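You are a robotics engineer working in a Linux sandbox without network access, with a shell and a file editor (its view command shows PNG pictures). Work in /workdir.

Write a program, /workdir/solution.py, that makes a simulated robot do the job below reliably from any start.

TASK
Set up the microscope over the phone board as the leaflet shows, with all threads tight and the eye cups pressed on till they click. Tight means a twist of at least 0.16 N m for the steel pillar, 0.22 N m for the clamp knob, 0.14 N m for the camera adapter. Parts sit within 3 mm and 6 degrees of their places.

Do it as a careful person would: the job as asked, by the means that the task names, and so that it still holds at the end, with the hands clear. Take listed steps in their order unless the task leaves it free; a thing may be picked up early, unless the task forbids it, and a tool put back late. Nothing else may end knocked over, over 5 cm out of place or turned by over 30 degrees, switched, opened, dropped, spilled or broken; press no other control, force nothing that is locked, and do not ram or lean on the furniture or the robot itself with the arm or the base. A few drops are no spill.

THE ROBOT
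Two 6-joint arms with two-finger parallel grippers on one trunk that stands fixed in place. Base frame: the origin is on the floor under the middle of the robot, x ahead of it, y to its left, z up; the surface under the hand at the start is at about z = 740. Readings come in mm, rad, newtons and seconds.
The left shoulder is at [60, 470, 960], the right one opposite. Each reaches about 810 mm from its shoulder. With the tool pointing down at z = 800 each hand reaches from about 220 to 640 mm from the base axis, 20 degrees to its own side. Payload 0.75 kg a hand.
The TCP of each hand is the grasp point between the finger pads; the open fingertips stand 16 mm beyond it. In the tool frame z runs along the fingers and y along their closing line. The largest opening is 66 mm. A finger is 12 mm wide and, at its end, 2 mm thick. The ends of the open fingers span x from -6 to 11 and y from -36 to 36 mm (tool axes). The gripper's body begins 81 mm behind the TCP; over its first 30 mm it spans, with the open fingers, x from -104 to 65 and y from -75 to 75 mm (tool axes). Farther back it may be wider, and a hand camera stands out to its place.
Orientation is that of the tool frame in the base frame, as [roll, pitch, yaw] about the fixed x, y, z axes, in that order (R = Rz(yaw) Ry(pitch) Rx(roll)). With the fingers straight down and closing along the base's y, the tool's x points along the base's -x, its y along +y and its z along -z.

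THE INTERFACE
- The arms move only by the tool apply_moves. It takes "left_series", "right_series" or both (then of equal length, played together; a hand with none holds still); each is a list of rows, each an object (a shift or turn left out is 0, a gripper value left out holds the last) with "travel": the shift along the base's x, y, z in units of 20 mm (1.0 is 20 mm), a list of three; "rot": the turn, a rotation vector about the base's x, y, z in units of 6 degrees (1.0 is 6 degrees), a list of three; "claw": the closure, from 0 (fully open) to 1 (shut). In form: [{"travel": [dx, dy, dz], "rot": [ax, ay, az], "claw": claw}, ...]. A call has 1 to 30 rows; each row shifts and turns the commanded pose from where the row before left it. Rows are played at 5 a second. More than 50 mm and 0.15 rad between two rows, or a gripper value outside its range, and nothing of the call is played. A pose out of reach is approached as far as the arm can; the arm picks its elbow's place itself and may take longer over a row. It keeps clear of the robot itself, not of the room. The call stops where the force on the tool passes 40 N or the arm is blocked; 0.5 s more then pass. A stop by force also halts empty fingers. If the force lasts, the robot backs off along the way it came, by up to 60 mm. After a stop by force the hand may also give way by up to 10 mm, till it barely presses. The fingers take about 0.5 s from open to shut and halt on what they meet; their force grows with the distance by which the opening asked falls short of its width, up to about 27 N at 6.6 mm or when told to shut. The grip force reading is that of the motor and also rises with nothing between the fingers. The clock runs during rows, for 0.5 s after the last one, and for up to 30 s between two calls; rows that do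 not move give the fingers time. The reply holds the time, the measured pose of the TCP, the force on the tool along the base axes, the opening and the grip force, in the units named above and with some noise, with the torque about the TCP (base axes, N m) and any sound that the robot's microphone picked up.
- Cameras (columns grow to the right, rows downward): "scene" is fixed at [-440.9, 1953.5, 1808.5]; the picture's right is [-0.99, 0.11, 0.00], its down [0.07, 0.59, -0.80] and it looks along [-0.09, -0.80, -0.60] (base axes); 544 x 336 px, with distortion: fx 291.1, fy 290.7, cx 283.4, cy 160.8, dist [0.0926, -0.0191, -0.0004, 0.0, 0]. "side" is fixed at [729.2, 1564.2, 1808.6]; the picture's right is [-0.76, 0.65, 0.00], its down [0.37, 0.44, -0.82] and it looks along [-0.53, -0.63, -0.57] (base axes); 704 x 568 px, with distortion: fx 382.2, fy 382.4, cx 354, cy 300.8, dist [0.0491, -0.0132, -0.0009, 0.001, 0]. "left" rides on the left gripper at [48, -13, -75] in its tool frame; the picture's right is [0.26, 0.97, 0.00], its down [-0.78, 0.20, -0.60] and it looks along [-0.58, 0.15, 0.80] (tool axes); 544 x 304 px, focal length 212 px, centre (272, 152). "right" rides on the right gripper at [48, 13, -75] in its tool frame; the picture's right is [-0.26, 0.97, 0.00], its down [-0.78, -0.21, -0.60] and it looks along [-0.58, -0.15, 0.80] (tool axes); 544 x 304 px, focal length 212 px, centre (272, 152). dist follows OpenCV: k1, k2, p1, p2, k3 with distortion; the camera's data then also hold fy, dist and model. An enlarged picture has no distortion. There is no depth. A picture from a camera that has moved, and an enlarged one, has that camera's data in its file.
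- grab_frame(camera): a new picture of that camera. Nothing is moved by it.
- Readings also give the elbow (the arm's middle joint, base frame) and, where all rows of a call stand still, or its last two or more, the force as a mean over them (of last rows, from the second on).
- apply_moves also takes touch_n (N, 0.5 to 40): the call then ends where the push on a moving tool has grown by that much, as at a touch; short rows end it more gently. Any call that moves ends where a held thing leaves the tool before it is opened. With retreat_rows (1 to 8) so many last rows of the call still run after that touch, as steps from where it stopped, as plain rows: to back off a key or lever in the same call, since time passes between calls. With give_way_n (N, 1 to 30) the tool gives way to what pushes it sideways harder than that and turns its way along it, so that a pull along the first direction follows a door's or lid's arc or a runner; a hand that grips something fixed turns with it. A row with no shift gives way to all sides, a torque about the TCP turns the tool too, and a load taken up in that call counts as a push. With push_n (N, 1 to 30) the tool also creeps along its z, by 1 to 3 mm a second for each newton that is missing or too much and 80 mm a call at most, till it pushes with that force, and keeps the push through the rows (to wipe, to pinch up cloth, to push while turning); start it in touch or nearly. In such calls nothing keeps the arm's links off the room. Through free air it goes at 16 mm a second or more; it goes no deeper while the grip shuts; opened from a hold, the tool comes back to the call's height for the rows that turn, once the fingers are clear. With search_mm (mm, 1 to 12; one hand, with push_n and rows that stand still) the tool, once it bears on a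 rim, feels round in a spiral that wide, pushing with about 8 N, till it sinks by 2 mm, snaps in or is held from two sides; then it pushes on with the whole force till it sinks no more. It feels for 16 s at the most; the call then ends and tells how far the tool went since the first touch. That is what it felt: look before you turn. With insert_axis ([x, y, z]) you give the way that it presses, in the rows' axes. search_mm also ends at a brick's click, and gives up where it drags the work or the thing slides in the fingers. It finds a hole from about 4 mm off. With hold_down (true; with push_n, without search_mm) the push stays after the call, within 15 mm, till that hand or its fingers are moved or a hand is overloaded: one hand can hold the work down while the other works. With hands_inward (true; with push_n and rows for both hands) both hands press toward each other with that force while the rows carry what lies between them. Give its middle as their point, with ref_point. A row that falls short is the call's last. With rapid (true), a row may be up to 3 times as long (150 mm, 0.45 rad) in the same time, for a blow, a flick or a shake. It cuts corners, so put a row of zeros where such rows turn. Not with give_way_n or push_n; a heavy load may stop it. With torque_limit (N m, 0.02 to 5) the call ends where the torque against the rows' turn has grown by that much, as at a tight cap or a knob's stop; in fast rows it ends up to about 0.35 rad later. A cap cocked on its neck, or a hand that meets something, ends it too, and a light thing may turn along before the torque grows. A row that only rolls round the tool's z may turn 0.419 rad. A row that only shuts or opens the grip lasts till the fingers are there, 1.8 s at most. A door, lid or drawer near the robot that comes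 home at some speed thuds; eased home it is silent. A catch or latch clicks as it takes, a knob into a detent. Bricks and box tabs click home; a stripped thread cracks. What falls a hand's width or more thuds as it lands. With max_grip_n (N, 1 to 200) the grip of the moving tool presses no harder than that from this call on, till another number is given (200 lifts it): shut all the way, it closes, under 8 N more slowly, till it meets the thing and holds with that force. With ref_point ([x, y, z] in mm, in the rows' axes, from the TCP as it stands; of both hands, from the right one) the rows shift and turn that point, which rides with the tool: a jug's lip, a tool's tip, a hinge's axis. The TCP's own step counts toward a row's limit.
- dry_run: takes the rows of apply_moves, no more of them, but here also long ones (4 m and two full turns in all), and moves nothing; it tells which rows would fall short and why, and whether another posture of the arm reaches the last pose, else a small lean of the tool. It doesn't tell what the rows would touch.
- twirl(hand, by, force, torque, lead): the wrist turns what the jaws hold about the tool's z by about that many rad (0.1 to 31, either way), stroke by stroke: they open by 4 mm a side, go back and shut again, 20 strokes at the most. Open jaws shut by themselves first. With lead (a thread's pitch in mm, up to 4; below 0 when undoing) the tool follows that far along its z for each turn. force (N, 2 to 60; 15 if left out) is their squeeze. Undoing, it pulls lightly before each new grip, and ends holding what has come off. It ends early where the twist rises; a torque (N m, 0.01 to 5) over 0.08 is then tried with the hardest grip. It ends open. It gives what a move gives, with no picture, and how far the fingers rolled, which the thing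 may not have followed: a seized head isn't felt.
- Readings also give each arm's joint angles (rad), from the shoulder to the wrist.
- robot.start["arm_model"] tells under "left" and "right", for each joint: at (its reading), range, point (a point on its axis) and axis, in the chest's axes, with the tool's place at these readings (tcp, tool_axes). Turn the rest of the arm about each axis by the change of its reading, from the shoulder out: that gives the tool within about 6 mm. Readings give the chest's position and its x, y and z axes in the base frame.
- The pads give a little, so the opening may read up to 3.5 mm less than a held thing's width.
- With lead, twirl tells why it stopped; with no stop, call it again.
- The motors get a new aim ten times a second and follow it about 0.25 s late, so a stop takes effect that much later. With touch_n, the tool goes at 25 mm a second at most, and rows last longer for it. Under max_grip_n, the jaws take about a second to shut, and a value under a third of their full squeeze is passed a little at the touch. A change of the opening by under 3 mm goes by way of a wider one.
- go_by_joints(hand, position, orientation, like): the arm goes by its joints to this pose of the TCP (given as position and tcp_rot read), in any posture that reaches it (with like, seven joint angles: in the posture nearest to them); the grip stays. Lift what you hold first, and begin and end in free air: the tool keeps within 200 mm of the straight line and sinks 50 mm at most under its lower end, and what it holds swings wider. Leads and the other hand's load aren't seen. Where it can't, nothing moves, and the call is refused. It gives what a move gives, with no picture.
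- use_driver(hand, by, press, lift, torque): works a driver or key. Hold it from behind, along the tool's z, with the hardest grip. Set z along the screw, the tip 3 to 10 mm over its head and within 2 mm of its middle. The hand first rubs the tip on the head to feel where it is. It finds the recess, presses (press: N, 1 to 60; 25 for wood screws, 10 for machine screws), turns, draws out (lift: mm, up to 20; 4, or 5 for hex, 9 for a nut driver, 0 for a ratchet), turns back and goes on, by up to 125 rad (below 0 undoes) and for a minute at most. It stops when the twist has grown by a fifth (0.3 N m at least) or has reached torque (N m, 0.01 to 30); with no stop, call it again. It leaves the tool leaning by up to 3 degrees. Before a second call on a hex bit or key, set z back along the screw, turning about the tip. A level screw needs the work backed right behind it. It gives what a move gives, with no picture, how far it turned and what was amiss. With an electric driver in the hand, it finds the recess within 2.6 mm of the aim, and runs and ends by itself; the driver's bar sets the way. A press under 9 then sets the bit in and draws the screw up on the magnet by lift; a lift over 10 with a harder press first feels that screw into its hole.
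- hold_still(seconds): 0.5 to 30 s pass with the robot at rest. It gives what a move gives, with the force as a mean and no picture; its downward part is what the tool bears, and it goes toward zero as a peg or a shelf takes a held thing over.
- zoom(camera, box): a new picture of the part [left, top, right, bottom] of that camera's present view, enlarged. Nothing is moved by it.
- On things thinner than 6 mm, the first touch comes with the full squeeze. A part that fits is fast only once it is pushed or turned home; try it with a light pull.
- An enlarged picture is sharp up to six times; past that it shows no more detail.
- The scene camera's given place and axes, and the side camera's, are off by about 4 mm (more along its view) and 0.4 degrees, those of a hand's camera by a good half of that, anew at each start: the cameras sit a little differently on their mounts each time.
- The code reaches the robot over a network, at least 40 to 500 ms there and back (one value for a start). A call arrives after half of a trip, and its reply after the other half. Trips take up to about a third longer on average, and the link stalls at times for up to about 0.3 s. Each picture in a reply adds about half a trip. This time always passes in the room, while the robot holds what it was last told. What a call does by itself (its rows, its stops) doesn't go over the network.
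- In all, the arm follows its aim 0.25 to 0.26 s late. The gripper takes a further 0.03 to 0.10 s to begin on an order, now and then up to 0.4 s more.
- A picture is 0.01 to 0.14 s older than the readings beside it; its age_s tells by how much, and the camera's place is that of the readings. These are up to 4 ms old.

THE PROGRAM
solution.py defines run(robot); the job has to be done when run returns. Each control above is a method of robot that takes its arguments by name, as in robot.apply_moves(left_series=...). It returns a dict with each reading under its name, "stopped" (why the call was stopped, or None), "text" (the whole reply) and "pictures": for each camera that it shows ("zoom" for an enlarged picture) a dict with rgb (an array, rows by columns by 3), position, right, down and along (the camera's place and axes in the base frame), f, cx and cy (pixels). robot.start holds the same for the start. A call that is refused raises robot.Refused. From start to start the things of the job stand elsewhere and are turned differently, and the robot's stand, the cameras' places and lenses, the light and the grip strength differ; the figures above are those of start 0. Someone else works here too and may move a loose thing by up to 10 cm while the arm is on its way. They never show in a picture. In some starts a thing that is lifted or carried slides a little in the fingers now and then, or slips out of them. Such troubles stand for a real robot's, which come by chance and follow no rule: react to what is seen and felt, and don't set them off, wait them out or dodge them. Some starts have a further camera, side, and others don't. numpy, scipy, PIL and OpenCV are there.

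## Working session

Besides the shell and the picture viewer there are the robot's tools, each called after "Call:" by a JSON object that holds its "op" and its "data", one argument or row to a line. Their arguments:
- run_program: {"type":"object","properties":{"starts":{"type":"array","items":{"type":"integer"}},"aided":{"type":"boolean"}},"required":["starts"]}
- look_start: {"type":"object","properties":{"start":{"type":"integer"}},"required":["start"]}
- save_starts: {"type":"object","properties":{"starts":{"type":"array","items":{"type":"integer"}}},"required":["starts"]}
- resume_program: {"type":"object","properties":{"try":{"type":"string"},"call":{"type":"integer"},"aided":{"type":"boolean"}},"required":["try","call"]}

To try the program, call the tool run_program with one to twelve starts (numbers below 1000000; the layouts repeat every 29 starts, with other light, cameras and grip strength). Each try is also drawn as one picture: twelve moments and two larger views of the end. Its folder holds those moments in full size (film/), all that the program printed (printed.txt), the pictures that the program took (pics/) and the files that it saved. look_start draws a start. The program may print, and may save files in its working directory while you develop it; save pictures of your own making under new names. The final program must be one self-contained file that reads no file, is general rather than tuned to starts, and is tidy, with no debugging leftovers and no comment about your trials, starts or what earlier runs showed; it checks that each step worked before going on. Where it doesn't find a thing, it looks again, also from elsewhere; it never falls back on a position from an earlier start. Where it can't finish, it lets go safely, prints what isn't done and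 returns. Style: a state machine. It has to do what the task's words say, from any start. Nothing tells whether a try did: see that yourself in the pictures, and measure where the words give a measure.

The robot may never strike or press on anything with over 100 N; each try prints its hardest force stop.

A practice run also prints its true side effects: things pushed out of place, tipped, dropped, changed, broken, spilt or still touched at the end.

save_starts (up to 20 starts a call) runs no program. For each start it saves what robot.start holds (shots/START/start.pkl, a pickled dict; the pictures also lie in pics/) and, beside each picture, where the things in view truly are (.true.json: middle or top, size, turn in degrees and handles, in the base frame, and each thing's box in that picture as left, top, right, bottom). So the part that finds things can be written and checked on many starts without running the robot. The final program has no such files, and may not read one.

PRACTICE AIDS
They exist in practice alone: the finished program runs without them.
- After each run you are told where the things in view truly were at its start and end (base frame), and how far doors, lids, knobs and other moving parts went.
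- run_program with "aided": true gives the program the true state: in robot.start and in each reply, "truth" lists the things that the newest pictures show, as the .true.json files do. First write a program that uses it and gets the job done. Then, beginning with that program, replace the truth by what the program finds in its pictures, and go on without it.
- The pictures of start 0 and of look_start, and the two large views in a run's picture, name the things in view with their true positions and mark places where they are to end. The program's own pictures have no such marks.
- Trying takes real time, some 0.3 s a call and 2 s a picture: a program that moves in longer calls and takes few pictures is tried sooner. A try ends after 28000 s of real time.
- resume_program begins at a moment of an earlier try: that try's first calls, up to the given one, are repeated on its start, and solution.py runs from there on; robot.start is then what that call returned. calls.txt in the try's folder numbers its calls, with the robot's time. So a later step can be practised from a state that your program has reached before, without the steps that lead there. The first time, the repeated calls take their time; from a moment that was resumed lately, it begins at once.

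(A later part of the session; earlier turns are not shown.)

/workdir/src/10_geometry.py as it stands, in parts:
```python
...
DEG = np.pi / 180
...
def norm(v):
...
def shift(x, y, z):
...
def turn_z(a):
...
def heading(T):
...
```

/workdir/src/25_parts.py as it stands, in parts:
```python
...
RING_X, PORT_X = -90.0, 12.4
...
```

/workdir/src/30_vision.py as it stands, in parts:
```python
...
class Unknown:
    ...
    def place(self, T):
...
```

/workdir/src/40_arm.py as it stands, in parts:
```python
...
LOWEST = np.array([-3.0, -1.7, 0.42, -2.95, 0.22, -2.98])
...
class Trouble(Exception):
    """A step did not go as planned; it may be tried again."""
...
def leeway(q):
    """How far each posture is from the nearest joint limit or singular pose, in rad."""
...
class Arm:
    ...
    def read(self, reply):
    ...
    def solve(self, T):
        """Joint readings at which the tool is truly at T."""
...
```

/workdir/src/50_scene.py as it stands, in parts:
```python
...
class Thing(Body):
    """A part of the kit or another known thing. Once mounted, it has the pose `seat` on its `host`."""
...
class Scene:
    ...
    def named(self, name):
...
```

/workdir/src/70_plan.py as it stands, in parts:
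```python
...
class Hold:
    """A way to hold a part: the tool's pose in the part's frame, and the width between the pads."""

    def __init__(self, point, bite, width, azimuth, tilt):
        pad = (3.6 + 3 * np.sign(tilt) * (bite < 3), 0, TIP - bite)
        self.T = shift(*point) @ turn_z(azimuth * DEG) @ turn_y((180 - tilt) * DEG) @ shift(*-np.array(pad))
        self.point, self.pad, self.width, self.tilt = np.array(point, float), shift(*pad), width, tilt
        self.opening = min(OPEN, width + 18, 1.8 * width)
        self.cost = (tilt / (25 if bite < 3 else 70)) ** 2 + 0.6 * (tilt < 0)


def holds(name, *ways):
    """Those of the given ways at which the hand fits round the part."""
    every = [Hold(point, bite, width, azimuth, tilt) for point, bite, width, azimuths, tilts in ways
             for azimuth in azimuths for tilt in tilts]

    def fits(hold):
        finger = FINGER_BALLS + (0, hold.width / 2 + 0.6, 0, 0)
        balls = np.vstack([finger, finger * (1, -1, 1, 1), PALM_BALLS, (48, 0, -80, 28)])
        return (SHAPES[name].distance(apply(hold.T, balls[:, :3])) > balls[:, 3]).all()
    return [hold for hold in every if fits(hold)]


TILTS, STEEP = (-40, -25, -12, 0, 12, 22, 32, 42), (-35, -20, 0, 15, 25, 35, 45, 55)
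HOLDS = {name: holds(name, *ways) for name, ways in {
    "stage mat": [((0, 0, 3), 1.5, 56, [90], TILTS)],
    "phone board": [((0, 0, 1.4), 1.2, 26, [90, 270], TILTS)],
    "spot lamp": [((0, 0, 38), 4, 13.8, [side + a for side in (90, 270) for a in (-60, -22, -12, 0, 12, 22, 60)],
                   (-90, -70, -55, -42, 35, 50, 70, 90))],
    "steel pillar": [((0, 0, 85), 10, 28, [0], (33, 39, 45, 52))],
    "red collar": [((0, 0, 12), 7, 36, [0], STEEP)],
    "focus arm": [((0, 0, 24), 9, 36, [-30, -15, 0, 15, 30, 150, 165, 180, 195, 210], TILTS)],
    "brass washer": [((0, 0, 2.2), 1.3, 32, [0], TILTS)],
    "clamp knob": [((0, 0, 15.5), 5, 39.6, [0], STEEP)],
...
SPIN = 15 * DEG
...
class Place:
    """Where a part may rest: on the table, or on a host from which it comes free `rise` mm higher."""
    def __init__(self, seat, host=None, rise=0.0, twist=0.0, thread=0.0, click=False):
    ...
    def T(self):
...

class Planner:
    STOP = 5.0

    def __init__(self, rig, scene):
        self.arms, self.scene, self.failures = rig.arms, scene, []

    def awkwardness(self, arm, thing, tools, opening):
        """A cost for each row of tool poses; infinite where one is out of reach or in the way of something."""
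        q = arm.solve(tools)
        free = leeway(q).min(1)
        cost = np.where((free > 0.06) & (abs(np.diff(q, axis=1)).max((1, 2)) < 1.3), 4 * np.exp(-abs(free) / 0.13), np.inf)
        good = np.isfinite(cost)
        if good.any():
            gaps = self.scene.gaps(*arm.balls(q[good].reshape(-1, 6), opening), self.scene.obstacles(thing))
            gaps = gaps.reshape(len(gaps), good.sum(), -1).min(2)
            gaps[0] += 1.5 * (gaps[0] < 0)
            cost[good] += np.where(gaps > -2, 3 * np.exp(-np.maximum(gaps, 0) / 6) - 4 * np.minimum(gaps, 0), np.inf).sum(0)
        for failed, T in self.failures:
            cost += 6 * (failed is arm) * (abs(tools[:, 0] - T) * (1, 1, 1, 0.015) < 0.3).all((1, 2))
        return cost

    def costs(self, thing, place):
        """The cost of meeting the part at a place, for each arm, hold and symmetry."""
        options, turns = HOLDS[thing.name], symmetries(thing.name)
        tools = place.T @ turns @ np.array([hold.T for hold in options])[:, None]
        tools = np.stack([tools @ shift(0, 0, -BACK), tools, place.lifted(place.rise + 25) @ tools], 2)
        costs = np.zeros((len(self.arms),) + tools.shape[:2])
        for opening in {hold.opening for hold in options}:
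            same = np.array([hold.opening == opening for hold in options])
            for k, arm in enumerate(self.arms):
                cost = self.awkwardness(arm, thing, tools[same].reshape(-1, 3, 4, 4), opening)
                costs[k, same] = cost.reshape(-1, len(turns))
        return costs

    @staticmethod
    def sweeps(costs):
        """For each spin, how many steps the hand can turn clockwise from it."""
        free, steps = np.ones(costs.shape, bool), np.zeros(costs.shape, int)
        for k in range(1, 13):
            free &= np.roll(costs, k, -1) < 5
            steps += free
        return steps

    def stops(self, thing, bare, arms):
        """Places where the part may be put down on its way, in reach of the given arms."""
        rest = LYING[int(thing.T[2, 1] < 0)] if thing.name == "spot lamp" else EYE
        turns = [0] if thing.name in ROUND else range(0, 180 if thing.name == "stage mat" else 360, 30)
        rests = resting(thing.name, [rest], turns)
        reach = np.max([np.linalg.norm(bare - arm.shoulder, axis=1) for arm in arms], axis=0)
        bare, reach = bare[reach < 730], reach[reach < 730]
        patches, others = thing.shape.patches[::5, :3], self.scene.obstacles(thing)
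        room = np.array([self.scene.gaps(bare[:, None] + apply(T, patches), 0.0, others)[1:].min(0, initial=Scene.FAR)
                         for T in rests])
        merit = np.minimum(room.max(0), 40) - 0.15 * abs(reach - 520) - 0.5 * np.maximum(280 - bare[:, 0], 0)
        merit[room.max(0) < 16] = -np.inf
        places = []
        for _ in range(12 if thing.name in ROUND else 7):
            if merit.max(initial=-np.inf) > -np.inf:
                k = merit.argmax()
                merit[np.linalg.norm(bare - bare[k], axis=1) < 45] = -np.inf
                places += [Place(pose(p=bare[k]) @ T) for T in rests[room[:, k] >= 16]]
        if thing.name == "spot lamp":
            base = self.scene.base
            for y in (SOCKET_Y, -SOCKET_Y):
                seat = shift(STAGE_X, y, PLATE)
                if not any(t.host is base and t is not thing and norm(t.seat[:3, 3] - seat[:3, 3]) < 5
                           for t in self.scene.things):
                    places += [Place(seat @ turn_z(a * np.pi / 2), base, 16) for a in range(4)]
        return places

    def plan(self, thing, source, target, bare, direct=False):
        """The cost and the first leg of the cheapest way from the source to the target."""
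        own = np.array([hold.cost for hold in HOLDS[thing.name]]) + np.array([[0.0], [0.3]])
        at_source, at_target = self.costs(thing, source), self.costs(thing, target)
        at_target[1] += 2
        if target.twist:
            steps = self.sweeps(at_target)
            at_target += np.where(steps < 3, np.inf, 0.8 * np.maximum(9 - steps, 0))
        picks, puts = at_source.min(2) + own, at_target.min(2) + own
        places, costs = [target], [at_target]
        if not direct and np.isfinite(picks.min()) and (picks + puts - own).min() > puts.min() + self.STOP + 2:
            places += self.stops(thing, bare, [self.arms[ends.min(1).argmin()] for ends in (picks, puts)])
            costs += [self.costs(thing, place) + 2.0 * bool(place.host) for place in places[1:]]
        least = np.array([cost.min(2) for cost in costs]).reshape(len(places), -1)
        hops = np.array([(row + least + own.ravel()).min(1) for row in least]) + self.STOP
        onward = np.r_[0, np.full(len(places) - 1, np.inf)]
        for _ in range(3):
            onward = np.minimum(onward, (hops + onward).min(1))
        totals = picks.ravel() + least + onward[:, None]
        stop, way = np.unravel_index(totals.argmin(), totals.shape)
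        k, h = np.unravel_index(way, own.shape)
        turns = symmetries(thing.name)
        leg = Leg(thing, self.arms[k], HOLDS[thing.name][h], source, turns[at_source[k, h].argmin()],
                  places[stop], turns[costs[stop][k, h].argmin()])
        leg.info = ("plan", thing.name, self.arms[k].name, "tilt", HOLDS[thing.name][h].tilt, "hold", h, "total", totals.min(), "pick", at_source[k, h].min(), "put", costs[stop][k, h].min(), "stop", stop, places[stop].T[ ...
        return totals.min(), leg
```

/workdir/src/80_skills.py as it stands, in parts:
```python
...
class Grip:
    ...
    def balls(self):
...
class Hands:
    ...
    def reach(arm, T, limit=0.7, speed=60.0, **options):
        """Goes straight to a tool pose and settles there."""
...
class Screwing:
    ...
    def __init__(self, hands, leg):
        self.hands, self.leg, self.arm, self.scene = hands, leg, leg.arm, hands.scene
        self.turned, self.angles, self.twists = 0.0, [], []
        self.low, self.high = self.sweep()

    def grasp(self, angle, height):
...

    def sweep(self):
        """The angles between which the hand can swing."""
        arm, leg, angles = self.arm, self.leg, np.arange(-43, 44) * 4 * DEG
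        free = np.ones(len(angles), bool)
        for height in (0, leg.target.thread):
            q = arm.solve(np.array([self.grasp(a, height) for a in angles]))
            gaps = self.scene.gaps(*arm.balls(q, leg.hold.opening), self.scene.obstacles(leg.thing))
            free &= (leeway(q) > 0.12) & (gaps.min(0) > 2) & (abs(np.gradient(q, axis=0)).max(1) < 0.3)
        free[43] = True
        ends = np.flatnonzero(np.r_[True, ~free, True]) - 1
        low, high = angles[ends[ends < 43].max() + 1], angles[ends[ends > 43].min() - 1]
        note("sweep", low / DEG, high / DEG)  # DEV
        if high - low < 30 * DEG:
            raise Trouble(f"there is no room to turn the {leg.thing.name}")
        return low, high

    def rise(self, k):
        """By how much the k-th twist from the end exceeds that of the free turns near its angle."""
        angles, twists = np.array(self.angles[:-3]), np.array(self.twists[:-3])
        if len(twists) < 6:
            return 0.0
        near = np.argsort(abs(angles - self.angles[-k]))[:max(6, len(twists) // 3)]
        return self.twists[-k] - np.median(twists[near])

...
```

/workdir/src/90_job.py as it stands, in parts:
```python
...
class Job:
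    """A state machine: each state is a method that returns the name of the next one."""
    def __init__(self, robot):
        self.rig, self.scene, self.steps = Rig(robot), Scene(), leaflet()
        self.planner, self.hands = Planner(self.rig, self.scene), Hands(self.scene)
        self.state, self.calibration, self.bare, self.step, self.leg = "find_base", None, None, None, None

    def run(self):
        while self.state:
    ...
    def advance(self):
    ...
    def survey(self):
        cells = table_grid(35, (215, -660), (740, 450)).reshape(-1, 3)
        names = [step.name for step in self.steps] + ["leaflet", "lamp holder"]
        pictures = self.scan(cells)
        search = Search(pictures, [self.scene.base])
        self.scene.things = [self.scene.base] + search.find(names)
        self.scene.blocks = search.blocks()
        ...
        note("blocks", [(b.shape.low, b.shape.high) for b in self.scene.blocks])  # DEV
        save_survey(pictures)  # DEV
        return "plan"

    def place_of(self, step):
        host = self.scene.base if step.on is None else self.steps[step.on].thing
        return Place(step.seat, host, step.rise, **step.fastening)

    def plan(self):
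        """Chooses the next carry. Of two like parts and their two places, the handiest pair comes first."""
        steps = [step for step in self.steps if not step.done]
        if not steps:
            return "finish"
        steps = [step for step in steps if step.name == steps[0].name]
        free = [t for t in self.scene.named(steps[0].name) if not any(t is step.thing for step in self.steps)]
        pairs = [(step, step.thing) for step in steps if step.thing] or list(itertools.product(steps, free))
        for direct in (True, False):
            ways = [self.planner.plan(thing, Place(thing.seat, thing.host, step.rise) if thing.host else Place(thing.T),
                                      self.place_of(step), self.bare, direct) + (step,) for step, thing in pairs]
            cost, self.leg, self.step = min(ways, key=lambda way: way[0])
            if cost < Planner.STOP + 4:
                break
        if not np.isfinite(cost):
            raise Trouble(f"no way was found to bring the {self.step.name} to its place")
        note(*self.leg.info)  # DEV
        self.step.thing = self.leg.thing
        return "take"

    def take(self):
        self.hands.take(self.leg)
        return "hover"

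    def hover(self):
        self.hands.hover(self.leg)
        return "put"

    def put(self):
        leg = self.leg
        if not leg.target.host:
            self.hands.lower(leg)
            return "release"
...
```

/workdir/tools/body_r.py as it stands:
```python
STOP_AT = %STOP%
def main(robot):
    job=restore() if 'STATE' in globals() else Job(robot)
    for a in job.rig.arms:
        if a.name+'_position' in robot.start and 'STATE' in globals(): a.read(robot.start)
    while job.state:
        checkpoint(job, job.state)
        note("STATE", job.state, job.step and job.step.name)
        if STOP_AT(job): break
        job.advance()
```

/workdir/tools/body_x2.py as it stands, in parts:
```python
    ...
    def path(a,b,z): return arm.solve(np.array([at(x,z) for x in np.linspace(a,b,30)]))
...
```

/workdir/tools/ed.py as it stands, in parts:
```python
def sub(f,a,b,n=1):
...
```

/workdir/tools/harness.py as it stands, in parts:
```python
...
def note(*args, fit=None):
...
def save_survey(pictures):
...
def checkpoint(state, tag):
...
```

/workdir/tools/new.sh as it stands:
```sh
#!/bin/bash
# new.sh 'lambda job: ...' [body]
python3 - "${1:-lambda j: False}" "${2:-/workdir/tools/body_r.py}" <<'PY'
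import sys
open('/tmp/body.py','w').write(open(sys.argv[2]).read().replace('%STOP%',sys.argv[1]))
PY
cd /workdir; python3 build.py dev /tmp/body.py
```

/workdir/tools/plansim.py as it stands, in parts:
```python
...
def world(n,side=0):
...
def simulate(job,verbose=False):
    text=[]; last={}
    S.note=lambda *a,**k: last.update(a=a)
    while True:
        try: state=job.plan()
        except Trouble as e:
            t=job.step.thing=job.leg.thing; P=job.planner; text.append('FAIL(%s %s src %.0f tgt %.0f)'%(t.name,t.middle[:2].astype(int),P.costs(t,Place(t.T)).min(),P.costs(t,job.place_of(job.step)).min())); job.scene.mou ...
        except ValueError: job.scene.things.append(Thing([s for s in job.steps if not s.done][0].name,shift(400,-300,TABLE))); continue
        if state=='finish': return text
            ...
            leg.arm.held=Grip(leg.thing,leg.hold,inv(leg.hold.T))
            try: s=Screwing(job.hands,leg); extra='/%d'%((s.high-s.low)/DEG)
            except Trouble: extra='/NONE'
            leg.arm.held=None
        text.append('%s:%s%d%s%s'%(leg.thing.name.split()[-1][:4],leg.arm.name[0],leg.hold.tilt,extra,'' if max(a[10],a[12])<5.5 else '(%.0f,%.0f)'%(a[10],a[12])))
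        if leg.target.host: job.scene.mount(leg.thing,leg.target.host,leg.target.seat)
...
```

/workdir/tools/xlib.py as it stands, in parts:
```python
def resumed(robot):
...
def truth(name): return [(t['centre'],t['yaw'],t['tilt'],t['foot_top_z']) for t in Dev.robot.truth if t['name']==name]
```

```bash
cd /workdir; cat $(ls -td runs/* | head -1)/notes.txt | cut -c1-260
```

```text
[4 8s cpu0] [ 0.1   1.09  0.48  0.01  0.3  -0.01] [ 840.7 -391.   987.3]
[5 9s cpu0] q2 1.160 aim 1.145 got 1.130 [  0.18 -29.77  50.03  14.37 -27.64 -14.64] [ 2.6 -0.1  0.9]
[6 10s cpu0] q2 1.175 aim 1.160 got 1.147 [  0.19 -27.54  53.61  17.1  -20.43 -17.97] [-10.7  -0.8   0.2]
[7 11s cpu0] q2 1.190 aim 1.175 got 1.166 [  0.12 -23.76  45.85  10.14 -15.51 -15.47] [-10.5  -0.5   0.7]
[8 12s cpu0] q2 1.205 aim 1.190 got 1.193 [ -0.42 -12.08  20.38  13.69  -3.74 -21.07] [-7.  -0.9 -0.1]
[9 13s cpu0] q2 1.220 aim 1.205 got 1.205 [  0.03 -14.96  25.52 -15.65  -3.95  11.99] [-7.4 -0.8  1.4]
[10 14s cpu0] q2 1.235 aim 1.220 got 1.222 [  0.48 -13.    23.92 -24.49  -2.29  19.52] [-8.6 -2.2  1.4]
[11 15s cpu0] q2 1.250 aim 1.235 got 1.236 [  0.05 -14.28  27.03 -23.25  -4.13  18.2 ] [-9.7 -1.3  0.5]
[12 16s cpu0] q2 1.265 aim 1.250 got 1.224 [  0.18 -41.08  66.78 -26.38 -33.08  20.95] [ 2.8 -0.4  1.8]
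[13 16s cpu0] q2 1.280 aim 1.265 got 1.230 [  0.88 -49.76  80.02 -36.43 -39.54  32.3 ] [1.1 0.7 1.4]
[15 19s cpu0] q5 0.30 q4 0.0 [ 0.9   0.45  6.2  -4.46  4.93  1.69] [ 4.32  0.41  0.67  0.03  0.66 -0.16]
[16 20s cpu0] q5 0.30 q4 0.5 [  0.87  -0.47   6.35 -25.49   4.64  25.94] [ 4.29 -0.24  0.4   0.21  0.77  0.12]
[17 23s cpu0] q5 0.30 q4 -0.5 [  0.53   0.41   1.25  13.22   3.2  -16.24] [ 1.84  0.8   0.17 -0.14  0.36 -0.23]
[18 24s cpu0] q5 0.30 q4 0.0 [ 0.03  0.47  1.08  1.9  -0.96 -4.27] [ 0.66  0.14  0.24 -0.03  0.03 -0.14]
[19 25s cpu0] q5 0.20 q4 0.0 [ -0.12   0.41   0.7   22.33  10.52 -25.58] [ 2.74  0.84  0.13 -0.26  0.66 -0.21]
[20 27s cpu0] q5 0.20 q4 0.5 [-0.8  -3.19  7.92  4.39 -3.74 -2.06] [ 0.84 -0.77 -0.41  0.1   0.06  0.16]
[21 30s cpu0] q5 0.20 q4 -0.5 [  0.22  -1.03  -0.18  24.62   3.33 -26.67] [ 0.2   0.71 -0.28 -0.17  0.23 -0.14]
[22 31s cpu0] q5 0.20 q4 0.0 [-0.72 -0.38 -2.67 -6.35  3.65  6.15] [-0.87 -0.81 -0.26  0.11  0.03  0.01]
[23 32s cpu0] q5 0.15 q4 0.0 [ -0.14  -0.74  -2.95  16.44  11.27 -12.84] [ 0.23  0.42 -0.31 -0.14  0.43  0.2 ]
[24 34s cpu0] q5 0.15 q4 0.5 [-0.74 -2.38 -0.38 -4.95  5.05  3.92] [-1.   -0.19 -0.57 -0.06  0.12 -0.06]
[25 36s cpu0] q5 0.15 q4 -0.5 [  0.38  -0.81  -3.11  39.95   4.77 -33.97] [-0.74  0.91 -0.32 -0.2   0.18  0.33]
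[26 38s cpu0] q5 0.15 q4 0.0 [  0.14   0.55  -6.49 -29.43   8.59  32.42] [-1.11 -0.82 -0.17  0.26  0.15  0.19]
[27 39s cpu0] q5 0.10 q4 0.0 [ -0.75   0.67  -2.53 -29.08   3.5   29.79] [-0.07 -1.18  0.06  0.22  0.09  0.06]
[28 41s cpu0] q5 0.10 q4 0.5 [ -0.43  -5.49   6.51 -42.88   0.95  42.84] [-0.32 -0.97 -0.93  0.22  0.22  0.02]
[29 43s cpu0] q5 0.10 q4 -0.5 [  0.29  -1.75  -3.62  63.73   7.   -63.54] [-1.28  0.75 -0.45 -0.17  0.22  0.  ]
[30 45s cpu0] q5 0.10 q4 0.0 [ -0.35   3.7  -13.64 -16.81   8.52  14.04] [-2.32 -0.63  0.33  0.12 -0.08 -0.15]
[31 46s cpu0] q5 0.06 q4 0.0 [  0.03   1.94  -9.15 -56.06  11.91  55.96] [-0.74 -0.78  0.18  0.23  0.26  0.  ]
[32 47s cpu0] q5 0.06 q4 0.5 [  -1.75   -2.45   -9.14 -197.07    9.35  195.89] [-3.72 -2.95 -0.64  0.56  0.11 -0.05]
[33 50s cpu0] q5 0.06 q4 -0.5 [   1.22    3.13  -11.1   135.35    6.95 -132.03] [-1.19  1.93  0.34 -0.35  0.11  0.18]
[34 51s cpu0] q5 0.06 q4 0.0 [   1.25    7.8   -16.34 -206.14    9.61  205.98] [-0.62 -1.88  1.09  0.74 -0.02  0.01]
```

```bash
cd /workdir; cat tools/ed.py; PYTHONPATH=tools python3 - <<'E'
from ed import sub
sub('40','''LOWEST = np.array([-3.0, -1.7, 0.42, -2.95, 0.22, -2.98])
HIGHEST = np.array([3.0, 1.2, 2.75, 2.95, 1.95, 2.98])''','''LOWEST = np.array([-3.0, -1.7, 0.48, -2.95, 0.14, -2.98])
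HIGHEST = np.array([3.0, 1.235, 2.75, 2.95, 1.95, 2.98])''')
sub('40','''    return np.minimum(q - LOWEST, HIGHEST - q).min(-1)''','''    return (np.minimum(q - LOWEST, HIGHEST - q) * (1, 3, 1, 1, 1, 1)).min(-1)''')
sub('70','''[((0, 0, 85), 10, 28, [0], (33, 39, 45, 52))],''','''[((0, 0, 85), 10, 28, [0], (33, 39, 45, 52)), ((0, 0, 140), 6, 19.9, [0], (0, 30, 55, 63, 70))],''')
sub('70','''            at_target += np.where(steps < 3, np.inf, 0.8 * np.maximum(9 - steps, 0))
''','''            at_target += np.where(steps < 3, np.inf, 0.8 * np.maximum(9 - steps, 0))
            at_target[:, [hold.width < 25 for hold in HOLDS[thing.name]]] = np.inf
''')
sub('80','leeway(q) > 0.12) & (gaps','leeway(q) > 0.055) & (gaps')
E
python3 build.py final; (python3 tools/plansim.py 'range(0,10)' > /tmp/p0.txt 2>&1 &  python3 tools/plansim.py 'range(10,20)' > /tmp/p1.txt 2>&1; wait); cat /tmp/p0.txt /tmp/p1.txt; head -12 tools/data.py
```

```text
def sub(f,a,b,n=1):
    import glob
    f=glob.glob(f'/workdir/src/{f}*')[0] if not f.startswith('/') else f
    s=open(f).read(); assert a in s,(f,a); open(f,'w').write(s.replace(a,b,n))
2271 lines
0 [518 -65] 21 11s mat:r12 boar:l0 boar:r12 lamp:r-55(12,2) lamp:r70 lamp:r-55 pill:l33 pill:r45/100 coll:l45 coll:r35 arm:l22 arm:r42 wash:r42 knob:r55/48 head:r42 adap:r45/132 came:r35 eyep:r0 eyep:r15 cup:r0 cup:r0
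1 [ 455 -108] 19 5s mat:l0 mat:r22 boar:l42(2,9) lamp:r-55 lamp:r-55 pill:l30 pill:r33/168 FAIL(red collar [627 -41] src inf tgt 0) arm:l0 arm:r32 wash:r22 knob:r45/152 head:r32 adap:r25/200 came:r25 eyep:r0 eyep:r0 cup:r0 cup:r12
2 [520 -60] 21 7s mat:l0 mat:r12 boar:l0 boar:r12 lamp:r-55 lamp:r90 lamp:r70(8,3) pill:r45/100 coll:l55 arm:l12 arm:r42 wash:r42 knob:l15 knob:r55/44 head:r32 adap:r45/128 came:r35 eyep:r0 eyep:r15 cup:r0 cup:r22
3 [515 -63] 20 7s mat:l0 mat:r12 boar:l42(2,10) lamp:r70 lamp:r70(8,4) pill:l70 pill:r45/103 coll:l55 FAIL(focus arm [624 142] src inf tgt 1) FAIL(brass washer [ 675 -191] src inf tgt 1) knob:l0 knob:r55/48 head:r12 head:r32 adap:r55/64 came:r35 eyep:r0 eyep:r0 cup:r0 cup:r0
4 [520 -70] 21 7s mat:l0 mat:r12 boar:r32(2,6) lamp:r-55 lamp:r70(8,2) pill:l33 pill:r45/108 coll:r35 arm:l12 arm:r42 wash:l0 wash:r42 knob:l0 knob:r55/48 head:r32 adap:r55/64 came:r35 eyep:r0 eyep:r15 cup:r0 cup:r12
5 [520 -63] 20 4s mat:r12 boar:r42(2,6) lamp:r-55 lamp:r70 pill:l0 pill:r45/100 coll:l0 coll:r45 arm:l32 arm:r42 wash:l0 wash:r42 knob:r55/44 head:r32 adap:r45/128 came:r35 eyep:r0 eyep:r55 cup:r0 cup:r12
6 [516 -98] 19 4s mat:r0 boar:l0 boar:r12 lamp:r-55 lamp:r90 lamp:r70 pill:l30 pill:r45/120 coll:r35 FAIL(focus arm [619 110] src inf tgt 0) wash:r32 knob:r55/52 head:r32 adap:r45/148 came:r35 eyep:r0 eyep:r25 cup:r0 cup:r12
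7 [520 -66] 20 4s mat:l0 mat:r12 boar:l0 boar:r12 lamp:r-55 lamp:r-55 pill:l30 pill:r45/100 FAIL(red collar [663 -86] src inf tgt 0) arm:l12 arm:r42 wash:r42 knob:r55/48 head:r32 adap:r55/60 came:r35 eyep:r0 eyep:r15 cup:r0 cup:r0
8 [ 470 -135] 18 3s mat:r0 boar:l0 boar:r0 lamp:r-55 lamp:r-55 pill:r39/167 coll:r15 arm:l0 arm:r22 wash:r22 knob:r45/156 head:r12 adap:r35/196 came:r25 eyep:r15 FAIL(eyepiece [615 -56] src inf tgt 1) cup:r0 cup:r22
9 [ 462 -107] 21 9s mat:l42(3,6) boar:l0 boar:r0 lamp:r-55(3,10) lamp:r90 lamp:r-55 pill:l30 pill:r39/160 coll:l55 arm:r0 arm:r22 wash:r22 knob:l0 knob:r45/148 head:r22 adap:r25/192 came:r25 eyep:r0 eyep:r15 cup:r0 cup:r12
10 [500 -80] 20 4s mat:l0 mat:r0 boar:l0 boar:r0 lamp:r70 lamp:r70 pill:r45/56 coll:l55 arm:l0 arm:r42 FAIL(brass washer [618 -63] src inf tgt 1) knob:l0 knob:r55/51 head:r32 adap:r45/151 came:r35 eyep:r0 eyep:r15 cup:r12 cup:r22
11 [474 -58] 19 5s mat:l-25(3,6) boar:l-25(3,8) lamp:r-55 lamp:r-55 pill:l30 pill:r39/124 coll:l55 arm:l12 arm:r42 wash:l32 wash:r32 knob:r45/116 head:r32 adap:r45/152 came:r35 eyep:r0 eyep:r15 cup:r0 cup:r12
12 [505 -72] 19 5s mat:r42 boar:l42(2,10) lamp:r-55 lamp:r-55 pill:l39 pill:r45/116 coll:l55 arm:l0 arm:r42 wash:r32(6,2) knob:l25 knob:r55/48 head:r32 adap:r55/68 came:r35 eyep:r0 eyep:r15 cup:r0 cup:r0
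13 [518 -65] 20 5s mat:r32 boar:l0 boar:r12 lamp:r70 lamp:r-55 pill:r45/100 FAIL(red collar [673 -97] src inf tgt 0) arm:l0 arm:r42 wash:l0 wash:r42 knob:l0 knob:r55/48 head:r32 adap:r45/132 came:r35 eyep:r0 eyep:r0 cup:r0 cup:r0
14 [ 450 -165] 18 5s mat:r0 boar:r-25 lamp:r-55 lamp:r70 pill:r33/207 coll:r25 arm:l0 arm:r12 wash:l22 wash:r12 knob:r45/184 head:r12 adap:r15/276 came:r15 eyep:r0 eyep:r0 cup:r0 cup:r0
15 [518 -65] 24 8s mat:l0 mat:r12 boar:l0 boar:r12 lamp:r-55 lamp:r-90 lamp:r-55 pill:l33 pill:r45/100 coll:l0 coll:r35 arm:l22 arm:r42 wash:l42 wash:r42 knob:l0 knob:r55/48 head:r32 adap:r55/64 came:r35 eyep:r0 eyep:r0 cup:r0 cup:r32
16 [520 -65] 19 4s mat:r12 boar:l0 boar:r12 lamp:r-55 lamp:r70 pill:r45/100 coll:l35 coll:r35 arm:l0 arm:r42 wash:r42 knob:r45/92 head:r32 adap:r45/128 came:r35 eyep:r0 eyep:r15 cup:r0 cup:r12
17 [518 -65] 20 4s mat:r32 boar:l0 boar:r12 lamp:r-55 lamp:r70 pill:l39 pill:r45/100 coll:r35 arm:l0 arm:r42 wash:r42 knob:l0 knob:r55/48 head:r32 adap:r55/64 came:r35 eyep:r0 eyep:r15 cup:r0 cup:r0
18 [ 475 -150] 20 7s mat:r12 boar:r22 lamp:r-55 lamp:r-55(10,2) pill:r33/176 coll:l0 coll:r15 arm:l12 arm:r22 wash:l0 wash:r22 knob:l0 knob:r45/160 head:r22 adap:r-35/92 came:r25 eyep:r25 eyep:r15 cup:r0 cup:r12
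19 [516 -75] 20 4s mat:l0 mat:r12 boar:l0 boar:r12 lamp:r-55 lamp:r70 pill:l0 pill:r45/108 coll:r35 arm:l32 arm:r42 wash:r32(6,2) knob:r55/48 head:r32 adap:r35/128 came:r35 eyep:r0 eyep:r0 cup:r0 cup:r22
import sys; sys.path.insert(0,'/workdir/tools')
from dev import *
S=load(); globals().update({k:v for k,v in vars(S).items() if not k.startswith('__')})
S.note=lambda *a,**k:None
class FakeRobot:
    def __init__(s,n): s.start=pickle.load(open(f'/workdir/shots/{n}/start.pkl','rb'))
def dataset(run):
    D=pickle.load(open(f'/workdir/runs/{run}/data.pkl','rb')); rig=Rig(FakeRobot(int(run.split('start')[1])))
    for a in rig.arms: a.errors=D['errors'][a.name].copy(); a.given_mount=D['mount'][a.name]
    return D,rig
def pic(v,rig):
    a=getattr(rig,v['arm']); d=dict(rgb=cv2.imdecode(v['rgb'],1),f=v['f'],cx=v['centre'][0]+0.5,cy=v['centre'][1]+0.5)
```

```bash
cd /workdir; cat > /tmp/d3.py <<'E'
import sys; sys.path.insert(0,'/workdir/tools')
from plansim import *
for n,name in [(3,'focus arm'),(6,'focus arm')]:
    job=world(n); sc=job.scene; th=sc.named(name)[0]; arm=job.rig.left
    rad=(th.T[:3,3]-arm.shoulder); print(n,th.T[:3,3].round(),'heading',round(heading(th.T)/DEG),'radial',round(np.arctan2(rad[1],rad[0])/DEG),round(norm(rad[:2])))
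    for label,ways in {'knob':[((-37,y,22),7,30,[90,270],(-40,-25,0,12,22,32,42,52)) for y in (27.5,-27.5)],'ring':[((RING_X+29.1*np.cos(a*DEG),29.1*np.sin(a*DEG),11),6,8,[a+90,a-90],(-40,-25,0,22,32,42,52)) for a in range(60,301,30)],'bore':[((0,0,28),7,36,[-30,0,30,150,180,210],(42,50,58))]}.items():
        HOLDS[name]=holds(name,*ways); c=job.planner.costs(th,Place(th.T))
        print('  ',label,len(HOLDS[name]),[(h.point.round().tolist(),h.tilt,round(float(x),1)) for h,x in zip(HOLDS[name],c[1,:,0]) if x<20])
E
python3 /tmp/d3.py
```

```text
3 [670. 167. 740.] heading 28 radial -26 682
   knob 16 [([-37.0, 28.0, 22.0], -40, 0.4), ([-37.0, 28.0, 22.0], -25, 0.4), ([-37.0, 28.0, 22.0], 22, 0.6), ([-37.0, 28.0, 22.0], 32, 0.4), ([-37.0, 28.0, 22.0], 42, 0.4), ([-37.0, 28.0, 22.0], 52, 0.4)]
   ring 18 []
   bore 5 []
6 [594.  64. 740.] heading -119 radial -37 670
   knob 16 [([-37.0, -28.0, 22.0], 22, 0.4), ([-37.0, -28.0, 22.0], 32, 0.6), ([-37.0, -28.0, 22.0], -40, 2.8)]
   ring 18 []
   bore 5 []
```

```bash
cd /workdir; PYTHONPATH=tools python3 - <<'E'
from ed import sub
sub('70','''[-30, -15, 0, 15, 30, 150, 165, 180, 195, 210], TILTS)],''','''[-30, -15, 0, 15, 30, 150, 165, 180, 195, 210], TILTS)]
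    + [((-37, y, 22), 7, 30, [90, 270], (-25, 22, 42), 6.0) for y in (27.5, -27.5)],''')
sub('70','''((0, 0, 140), 6, 19.9, [0], (0, 30, 55, 63, 70))],''','''((0, 0, 140), 6, 19.9, [0], (0, 30, 55, 63, 70), 2.0)],''')
sub('70','''    def __init__(self, point, bite, width, azimuth, tilt):''','''    def __init__(self, point, bite, width, azimuth, tilt, dislike=0.0):''')
sub('70','''        self.cost = (tilt / (25 if bite < 3 else 70)) ** 2 + 0.6 * (tilt < 0)''','''        self.cost, self.firm = (tilt / (25 if bite < 3 else 70)) ** 2 + 0.6 * (tilt < 0) + dislike, not dislike''')
sub('70','''    every = [Hold(point, bite, width, azimuth, tilt) for point, bite, width, azimuths, tilts in ways''','''    every = [Hold(point, bite, width, azimuth, tilt, *more) for point, bite, width, azimuths, tilts, *more in ways''')
sub('70','''    def awkwardness(self, arm, thing, tools, opening):''','''    def awkwardness(self, arm, tools, opening, obstacles):''')
sub('70','''opening), self.scene.obstacles(thing))
            gaps = gaps.reshape''','''opening), obstacles)
            gaps = gaps.reshape''')
sub('70','''    def costs(self, thing, place):
        """The cost of meeting the part at a place, for each arm, hold and symmetry."""
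''','''    def costs(self, thing, place, obstacles=None):
        """The cost of meeting the part at a place, for each arm, hold and symmetry."""
        obstacles = obstacles or self.scene.obstacles(thing)
''')
sub('70','''self.awkwardness(arm, thing, tools[same].reshape(-1, 3, 4, 4), opening)''','''self.awkwardness(arm, tools[same].reshape(-1, 3, 4, 4), opening, obstacles)''')
s=open('src/70_plan.py').read()
a=s.index('    @staticmethod\n    def sweeps'); b=s.index('    def stops(')
s=s[:a]+'''    def ends(self, thing, target):
        """Like costs, but for building the part in: that takes a firm hold, and room to swing for a thread."""
        costs = self.costs(thing, target) + np.array([0, 2.0])[:, None, None]
        costs[:, [not hold.firm for hold in HOLDS[thing.name]]] = np.inf
        for k, h in zip(*np.nonzero(np.isfinite(costs.min(2)) & bool(target.twist))):
            swing = swings(self.scene, self.arms[k], thing, HOLDS[thing.name][h], target.T, target.thread)[0][::3]
            costs[k, h] += np.where(swing < 40 * DEG, np.inf, 3 * np.maximum(2.4 - swing, 0))
        return costs

'''+s[b:]
a=s.index('    def plan(self, thing'); b=s.index('        least = np.array')
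s=s[:a]+'''    def plan(self, thing, source, target, bare, direct=None):
        """The cost and the first leg of the cheapest way from the source to the target.
        `direct` says whether the part must, or must not, get there in one carry."""
        own = np.array([hold.cost for hold in HOLDS[thing.name]]) + np.array([[0.0], [0.3]])
        at_source, at_target = self.costs(thing, source), self.ends(thing, target)
        picks, puts = at_source.min(2) + own, at_target.min(2) + own
        places, costs = [target], [at_target]
        roundabout = (picks + puts - own).min() > puts.min() + self.STOP + 2
        if np.isfinite(picks.min()) and not direct and (roundabout or direct is False):
            places += self.stops(thing, bare, [self.arms[ends.min(1).argmin()] for ends in (picks, puts)])
            costs += [self.costs(thing, place) + 2.0 * bool(place.host) for place in places[1:]]
'''+s[b:]
s=s.replace('''        totals = picks.ravel() + least + onward[:, None]
''','''        totals = picks.ravel() + least + onward[:, None]
        if direct is False:
            totals[0] = np.inf
''')
s=s.replace('''class Planner:''','''def swings(scene, arm, thing, hold, seat, thread):
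    """From each of 72 turns round a thread's axis: how far the hand can swing clockwise, and how far back."""
    turns, free = np.array([turn_z(k * SPIN / 3) for k in range(72)]), np.ones(72, bool)
    for height in (0, thread):
        q = arm.solve(seat @ shift(0, 0, height) @ turns @ hold.T)
        free &= (leeway(q) > 0.12) & (abs(q - np.roll(q, 1, 0)).max(1) < 0.45)
        free &= scene.gaps(*arm.balls(q, hold.opening), scene.obstacles(thing)).min(0) > 2
    return [np.cumprod([np.roll(free, way * k) for k in range(1, 37)], axis=0).sum(0) * SPIN / 3 for way in (1, -1)]


class Planner:''')
open('src/70_plan.py','w').write(s)
s=open('src/80_skills.py').read()
a=s.index('    def sweep(self):'); b=s.index('    def rise(self, k)')
s=s[:a]+s[b:]
s=s.replace('''        self.low, self.high = self.sweep()
''','''        on, back = swings(self.scene, self.arm, leg.thing, leg.hold, leg.goal, leg.target.thread)
        self.low, self.high = -min(on[0], 170 * DEG), min(back[0], 170 * DEG)
        note("sweep", self.low / DEG, self.high / DEG)  # DEV
        if self.high - self.low < 30 * DEG:
            raise Trouble(f"there is no room to turn the {leg.thing.name}")
''')
open('src/80_skills.py','w').write(s)
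s=open('src/90_job.py').read()
s=s.replace('''        save_survey(pictures)  # DEV
        return "plan"
''','''        save_survey(pictures)  # DEV
        return "clear"

    def loose(self):
        """The parts that still lie on the table."""
        return [thing for thing in self.scene.things if thing.name in HOLDS and not thing.host]

    def in_the_way(self, thing, built):
        """The part that has to be moved now so that this one can be taken when its turn comes."""
        def cost(obstacles):
            return self.planner.costs(thing, Place(thing.T), obstacles).min()
        names, around = [step.name for step in self.steps], self.scene.obstacles(thing)
        turn, others = names.index(thing.name), [other for other in self.loose() if other is not thing]
        gone = [other for other in others if names.index(other.name) <= turn]
        later = cost([body for body in around if body not in gone] + built[:turn])
        others.sort(key=lambda other: norm(other.middle - thing.middle))
        for k, mover in enumerate([thing] + others[:4] if later > 7 else []):
            if cost([body for body in around if body not in others[:k]]) + 6 < later:
                return mover

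    def clear(self):
        """Moves parts aside that the growing stand or a neighbour would put out of reach."""
        built = []
        for step in self.steps:
            built.append(Thing(step.name, (self.scene.base if step.on is None else built[step.on]).T @ step.seat))
        for thing in self.loose():
            mover = self.in_the_way(thing, built)
            if mover:
                self.step = next(step for step in self.steps if step.name == mover.name and not step.done)
                target = Place(self.step.seat, built[self.step.on] if self.step.on is not None else self.scene.base,
                               self.step.rise)
                away = np.min([np.linalg.norm(self.bare - T[:3, 3], axis=1) for T in (thing.T, built[4].T)], axis=0)
                cost, self.leg = self.planner.plan(mover, Place(mover.T), target, self.bare[away > 190], False)
                if np.isfinite(cost):
                    note(*self.leg.info, "aside for", thing.name)  # DEV
                    return "take"
        self.cleared = True
        return "plan"
''')
s=s.replace('''        steps = [step for step in self.steps if not step.done]
        if not steps:
            return "finish"
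''','''        steps = [step for step in self.steps if not step.done]
        if not steps:
            return "finish"
        if not self.cleared:
            return "clear"
''')
s=s.replace('for direct in (True, False):','for direct in (True, None):')
s=s.replace('''"find_base", None, None, None, None
''','''"find_base", None, None, None, None
        self.cleared = False
''')
open('src/90_job.py','w').write(s)
s=open('tools/plansim.py').read()
s=s.replace("try: state=job.plan()","try:\n            state=job.plan()\n            if state=='clear': state=job.clear()\n            if state=='plan': continue")
s=s.replace("try: s=Screwing","try: leg.goal=leg.target.T@leg.put; s=Screwing").replace("text.append('%s:%s%d%s%s'%(","text.append(('*' if 'aside for' in a else '')+'%s:%s%d%s%s'%(")
open('tools/plansim.py','w').write(s)
E
(python3 tools/plansim.py 'range(0,10)' > /tmp/p0.txt 2>&1 &  python3 tools/plansim.py 'range(10,20)' > /tmp/p1.txt 2>&1; wait); cat /tmp/p0.txt /tmp/p1.txt
```

```text
Traceback (most recent call last):
  File "/workdir/tools/plansim.py", line 46, in <module>
    job=world(n); t=time.time(); text=simulate(job); print(n,job.scene.base.T[:2,3].astype(int),len(text),'%.0fs'%(time.time()-t),' '.join(text),flush=True)
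                                      ~~~~~~~~^^^^^
  File "/workdir/tools/plansim.py", line 39, in simulate
    text.append(('*' if 'aside for' in a else '')+'%s:%s%d%s%s'%(leg.thing.name.split()[-1][:4],leg.arm.name[0],leg.hold.tilt,extra,'' if max(a[10],a[12])<5.5 else '(%.0f,%.0f)'%(a[10],a[12])))
                        ^^^^^^^^^^^^^^^^
ValueError: The truth value of an array with more than one element is ambiguous. Use a.any() or a.all()
Traceback (most recent call last):
  File "/workdir/tools/plansim.py", line 46, in <module>
    job=world(n); t=time.time(); text=simulate(job); print(n,job.scene.base.T[:2,3].astype(int),len(text),'%.0fs'%(time.time()-t),' '.join(text),flush=True)
                                      ~~~~~~~~^^^^^
  File "/workdir/tools/plansim.py", line 39, in simulate
    text.append(('*' if 'aside for' in a else '')+'%s:%s%d%s%s'%(leg.thing.name.split()[-1][:4],leg.arm.name[0],leg.hold.tilt,extra,'' if max(a[10],a[12])<5.5 else '(%.0f,%.0f)'%(a[10],a[12])))
                        ^^^^^^^^^^^^^^^^
ValueError: The truth value of an array with more than one element is ambiguous. Use a.any() or a.all()
```

```bash
cd /workdir; sed -i "s/'aside for' in a/'aside for' in str(a)/" tools/plansim.py; cat > tools/ps.sh <<'E'
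cd /workdir; (python3 tools/plansim.py 'range(0,10)' > /tmp/p0.txt 2>&1 &  python3 tools/plansim.py 'range(10,20)' > /tmp/p1.txt 2>&1; wait); cat /tmp/p0.txt /tmp/p1.txt
E
bash tools/ps.sh
```

```text
0 [518 -65] 21 13s mat:r12 boar:l0 boar:r12 lamp:r-55(12,2) lamp:r70 lamp:r-55 pill:l33 pill:r45/94 coll:l45 coll:r35 arm:l22 arm:r42 wash:r42 knob:r55/45(3,7) head:r42 adap:r45/124 came:r35 eyep:r0 eyep:r15 cup:r0 cup:r0
1 [ 455 -108] 20 8s *coll:r45 mat:l0 mat:r22 boar:l42(2,9) lamp:r-55 lamp:r-55 pill:l33 pill:r33/165 coll:r25 arm:l0 arm:r32 wash:r22 knob:r45/144 head:r32 adap:r15/204 came:r25 eyep:r0 eyep:r0 cup:r0 cup:r12
2 [520 -60] 21 9s mat:l0 mat:r12 boar:l0 boar:r12 lamp:r-55 lamp:r90 lamp:r70(8,3) pill:r45/94 coll:l55 arm:l12 arm:r42 wash:r42 knob:l15 knob:r45/84 head:r32 adap:r45/124 came:r35 eyep:r0 eyep:r15 cup:r0 cup:r22
3 [515 -63] 21 8s *head:r12 mat:l0 mat:r12 boar:l42(2,10) lamp:r70 lamp:r70(8,4) pill:l70 pill:r45/105 coll:l55 arm:l22 arm:r42 wash:r42 knob:l0 knob:r45/84 head:r32 adap:r45/124 came:r35 eyep:r0 eyep:r0 cup:r0 cup:r0
4 [520 -70] 21 9s mat:l0 mat:r12 boar:r32(2,6) lamp:r-55 lamp:r70(8,2) pill:l33 pill:r45/100 coll:r35 arm:l12 arm:r42 wash:l0 wash:r42 knob:l0 knob:r45/89 head:r32 adap:r45/130 came:r35 eyep:r0 eyep:r15 cup:r0 cup:r12
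5 [520 -63] 20 5s mat:r12 boar:r42(2,6) lamp:r-55 lamp:r70 pill:l33 pill:r45/94 coll:l0 coll:r45 arm:l32 arm:r42 wash:l0 wash:r42 knob:r45/84 head:r32 adap:r45/124 came:r35 eyep:r0 eyep:r55 cup:r0 cup:r12
6 [516 -98] 20 5s mat:r0 boar:l0 boar:r12 lamp:r-55 lamp:r90 lamp:r70 pill:l33 pill:r39/109 coll:r35 arm:l22 arm:r42 wash:r32 knob:r45/109 head:r32 adap:r45/144 came:r35 eyep:r0 eyep:r25 cup:r0 cup:r12
7 [520 -66] 21 7s *coll:r45(9,2) mat:l0 mat:r12 boar:l0 boar:r12 lamp:r-55 lamp:r-55 pill:l33 pill:r45/94 coll:r45 arm:l12 arm:r42 wash:r42 knob:r45/84 head:r32 adap:r45/124 came:r35 eyep:r0 eyep:r15 cup:r0 cup:r0
8 [ 470 -135] 19 6s *eyep:r35 mat:r0 boar:l0 boar:r0 lamp:r-55 lamp:r-55 pill:r39/165 coll:r15 arm:l0 arm:r22 wash:r22 knob:r35/149 head:r12 adap:r35/189 came:r15 eyep:r0 eyep:r15 cup:r0 cup:r22
9 [ 462 -107] 21 11s mat:l42(3,6) boar:l0 boar:r0 lamp:r-55(3,10) lamp:r90 lamp:r-55 pill:l33 pill:r39/154 coll:l55 arm:r0 arm:r22 wash:r22 knob:l0 knob:r45/144 head:r22 adap:r15/189 came:r25 eyep:r0 eyep:r15 cup:r0 cup:r12
10 [500 -80] 20 5s mat:l0 mat:r0 boar:l0 boar:r0 lamp:r70 lamp:r70 pill:r39/115 coll:l55 arm:l0 arm:r42 FAIL(brass washer [618 -63] src inf tgt 1) knob:l0 knob:r45/105 head:r32 adap:r45/144 came:r35 eyep:r0 eyep:r15 cup:r12 cup:r22
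11 [474 -58] 18 6s mat:l-25(3,6) boar:l-25(3,8) lamp:r-55 lamp:r-55 pill:l45/45(0,8) coll:l55 arm:l12 arm:r42 wash:l32 wash:r32 knob:r45/109 head:r32 adap:r45/149 came:r35 eyep:r0 eyep:r15 cup:r0 cup:r12
12 [505 -72] 19 7s mat:r42 boar:l42(2,10) lamp:r-55 lamp:r-55 pill:l39 pill:r45/115 coll:l55 arm:l0 arm:r42 wash:r32(6,2) knob:l25 knob:r45/105 head:r32 adap:r45/134 came:r35 eyep:r0 eyep:r15 cup:r0 cup:r0
13 [518 -65] 22 11s *head:r22 *coll:r45 mat:r32 boar:l0 boar:r12 lamp:r70 lamp:r-55 pill:r45/94 coll:r35 arm:l0 arm:r42 wash:l0 wash:r42 knob:l0 knob:r45/84 head:r32 adap:r35/115 came:r35 eyep:r0 eyep:r0 cup:r0 cup:r0
14 [ 450 -165] 18 6s mat:r0 boar:r-25 lamp:r-55 lamp:r70 pill:r33/200 coll:r25 arm:l0 arm:r12 wash:l22 wash:r12 knob:r45/174 head:r12 adap:r15/254 came:r15 eyep:r0 eyep:r0 cup:r0 cup:r0
15 [518 -65] 24 10s mat:l0 mat:r12 boar:l0 boar:r12 lamp:r-55 lamp:r-90 lamp:r-55 pill:l33 pill:r45/94 coll:l0 coll:r35 arm:l22 arm:r42 wash:l42 wash:r42 knob:l15 knob:r45/84 head:r32 adap:r45/124 came:r35 eyep:r0 eyep:r0 cup:r0 cup:r32
16 [520 -65] 19 5s mat:r12 boar:l0 boar:r12 lamp:r-55 lamp:r70 pill:r45/94 coll:l35 coll:r35 arm:l0 arm:r42 wash:r42 knob:r45/84 head:r32 adap:r45/124 came:r35 eyep:r0 eyep:r15 cup:r0 cup:r12
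17 [518 -65] 20 5s mat:r32 boar:l0 boar:r12 lamp:r-55 lamp:r70 pill:l39 pill:r45/94 coll:r35 arm:l0 arm:r42 wash:r42 knob:l0 knob:r45/84 head:r32 adap:r45/124 came:r35 eyep:r0 eyep:r15 cup:r0 cup:r0
18 [ 475 -150] 20 9s mat:r12 boar:r22 lamp:r-55 lamp:r-55(10,2) pill:r33/170 coll:l0 coll:r15 arm:l12 arm:r22 wash:l0 wash:r22 knob:l0 knob:r45/154 head:r22 adap:r15/214 came:r25 eyep:r25 eyep:r15 cup:r0 cup:r12
19 [516 -75] 20 6s mat:l0 mat:r12 boar:l0 boar:r12 lamp:r-55 lamp:r70 pill:l33 pill:r45/105 coll:r35 arm:l32 arm:r42 wash:r32(6,2) knob:r45/94 head:r32 adap:r35/119 came:r35 eyep:r0 eyep:r0 cup:r0 cup:r22
```

```bash
cd /workdir; PYTHONPATH=tools python3 - <<'E'
from ed import sub
sub('70','np.where(swing < 40 * DEG, np.inf, 3 * np.maximum(2.4 - swing, 0))','np.where(swing < 40 * DEG, np.inf, 12 / np.clip(swing, 0.1, 3) - 4)')
sub('90','''        note("TRUTH", truth(step.name))  # DEV
''','''        note("TRUTH", truth(step.name), truth("focus arm"), truth("microscope head"))  # DEV
        T = leg.thing.T if T is None else T
''')
E
cat > tools/body_s.py <<'E'
STOP_AT = %STOP%
def main(robot):
    job=resumed(robot) if 'STATE' in globals() else Job(robot)
    if 'STATE' not in globals():
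        for st in job.steps[:4]: st.done=True
    while job.state:
        checkpoint(job, job.state)
        note("STATE", job.state, job.step and job.step.name)
        if STOP_AT(job): break
        job.advance()
E
tools/new.sh 'lambda j: False' tools/body_s.py; (for i in $(seq 1 40); do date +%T; top -bn1 | head -12 | tail -6 | cut -c1-100; sleep 60; done > /tmp/top.txt 2>&1 &)
```

```text
2439 lines
```

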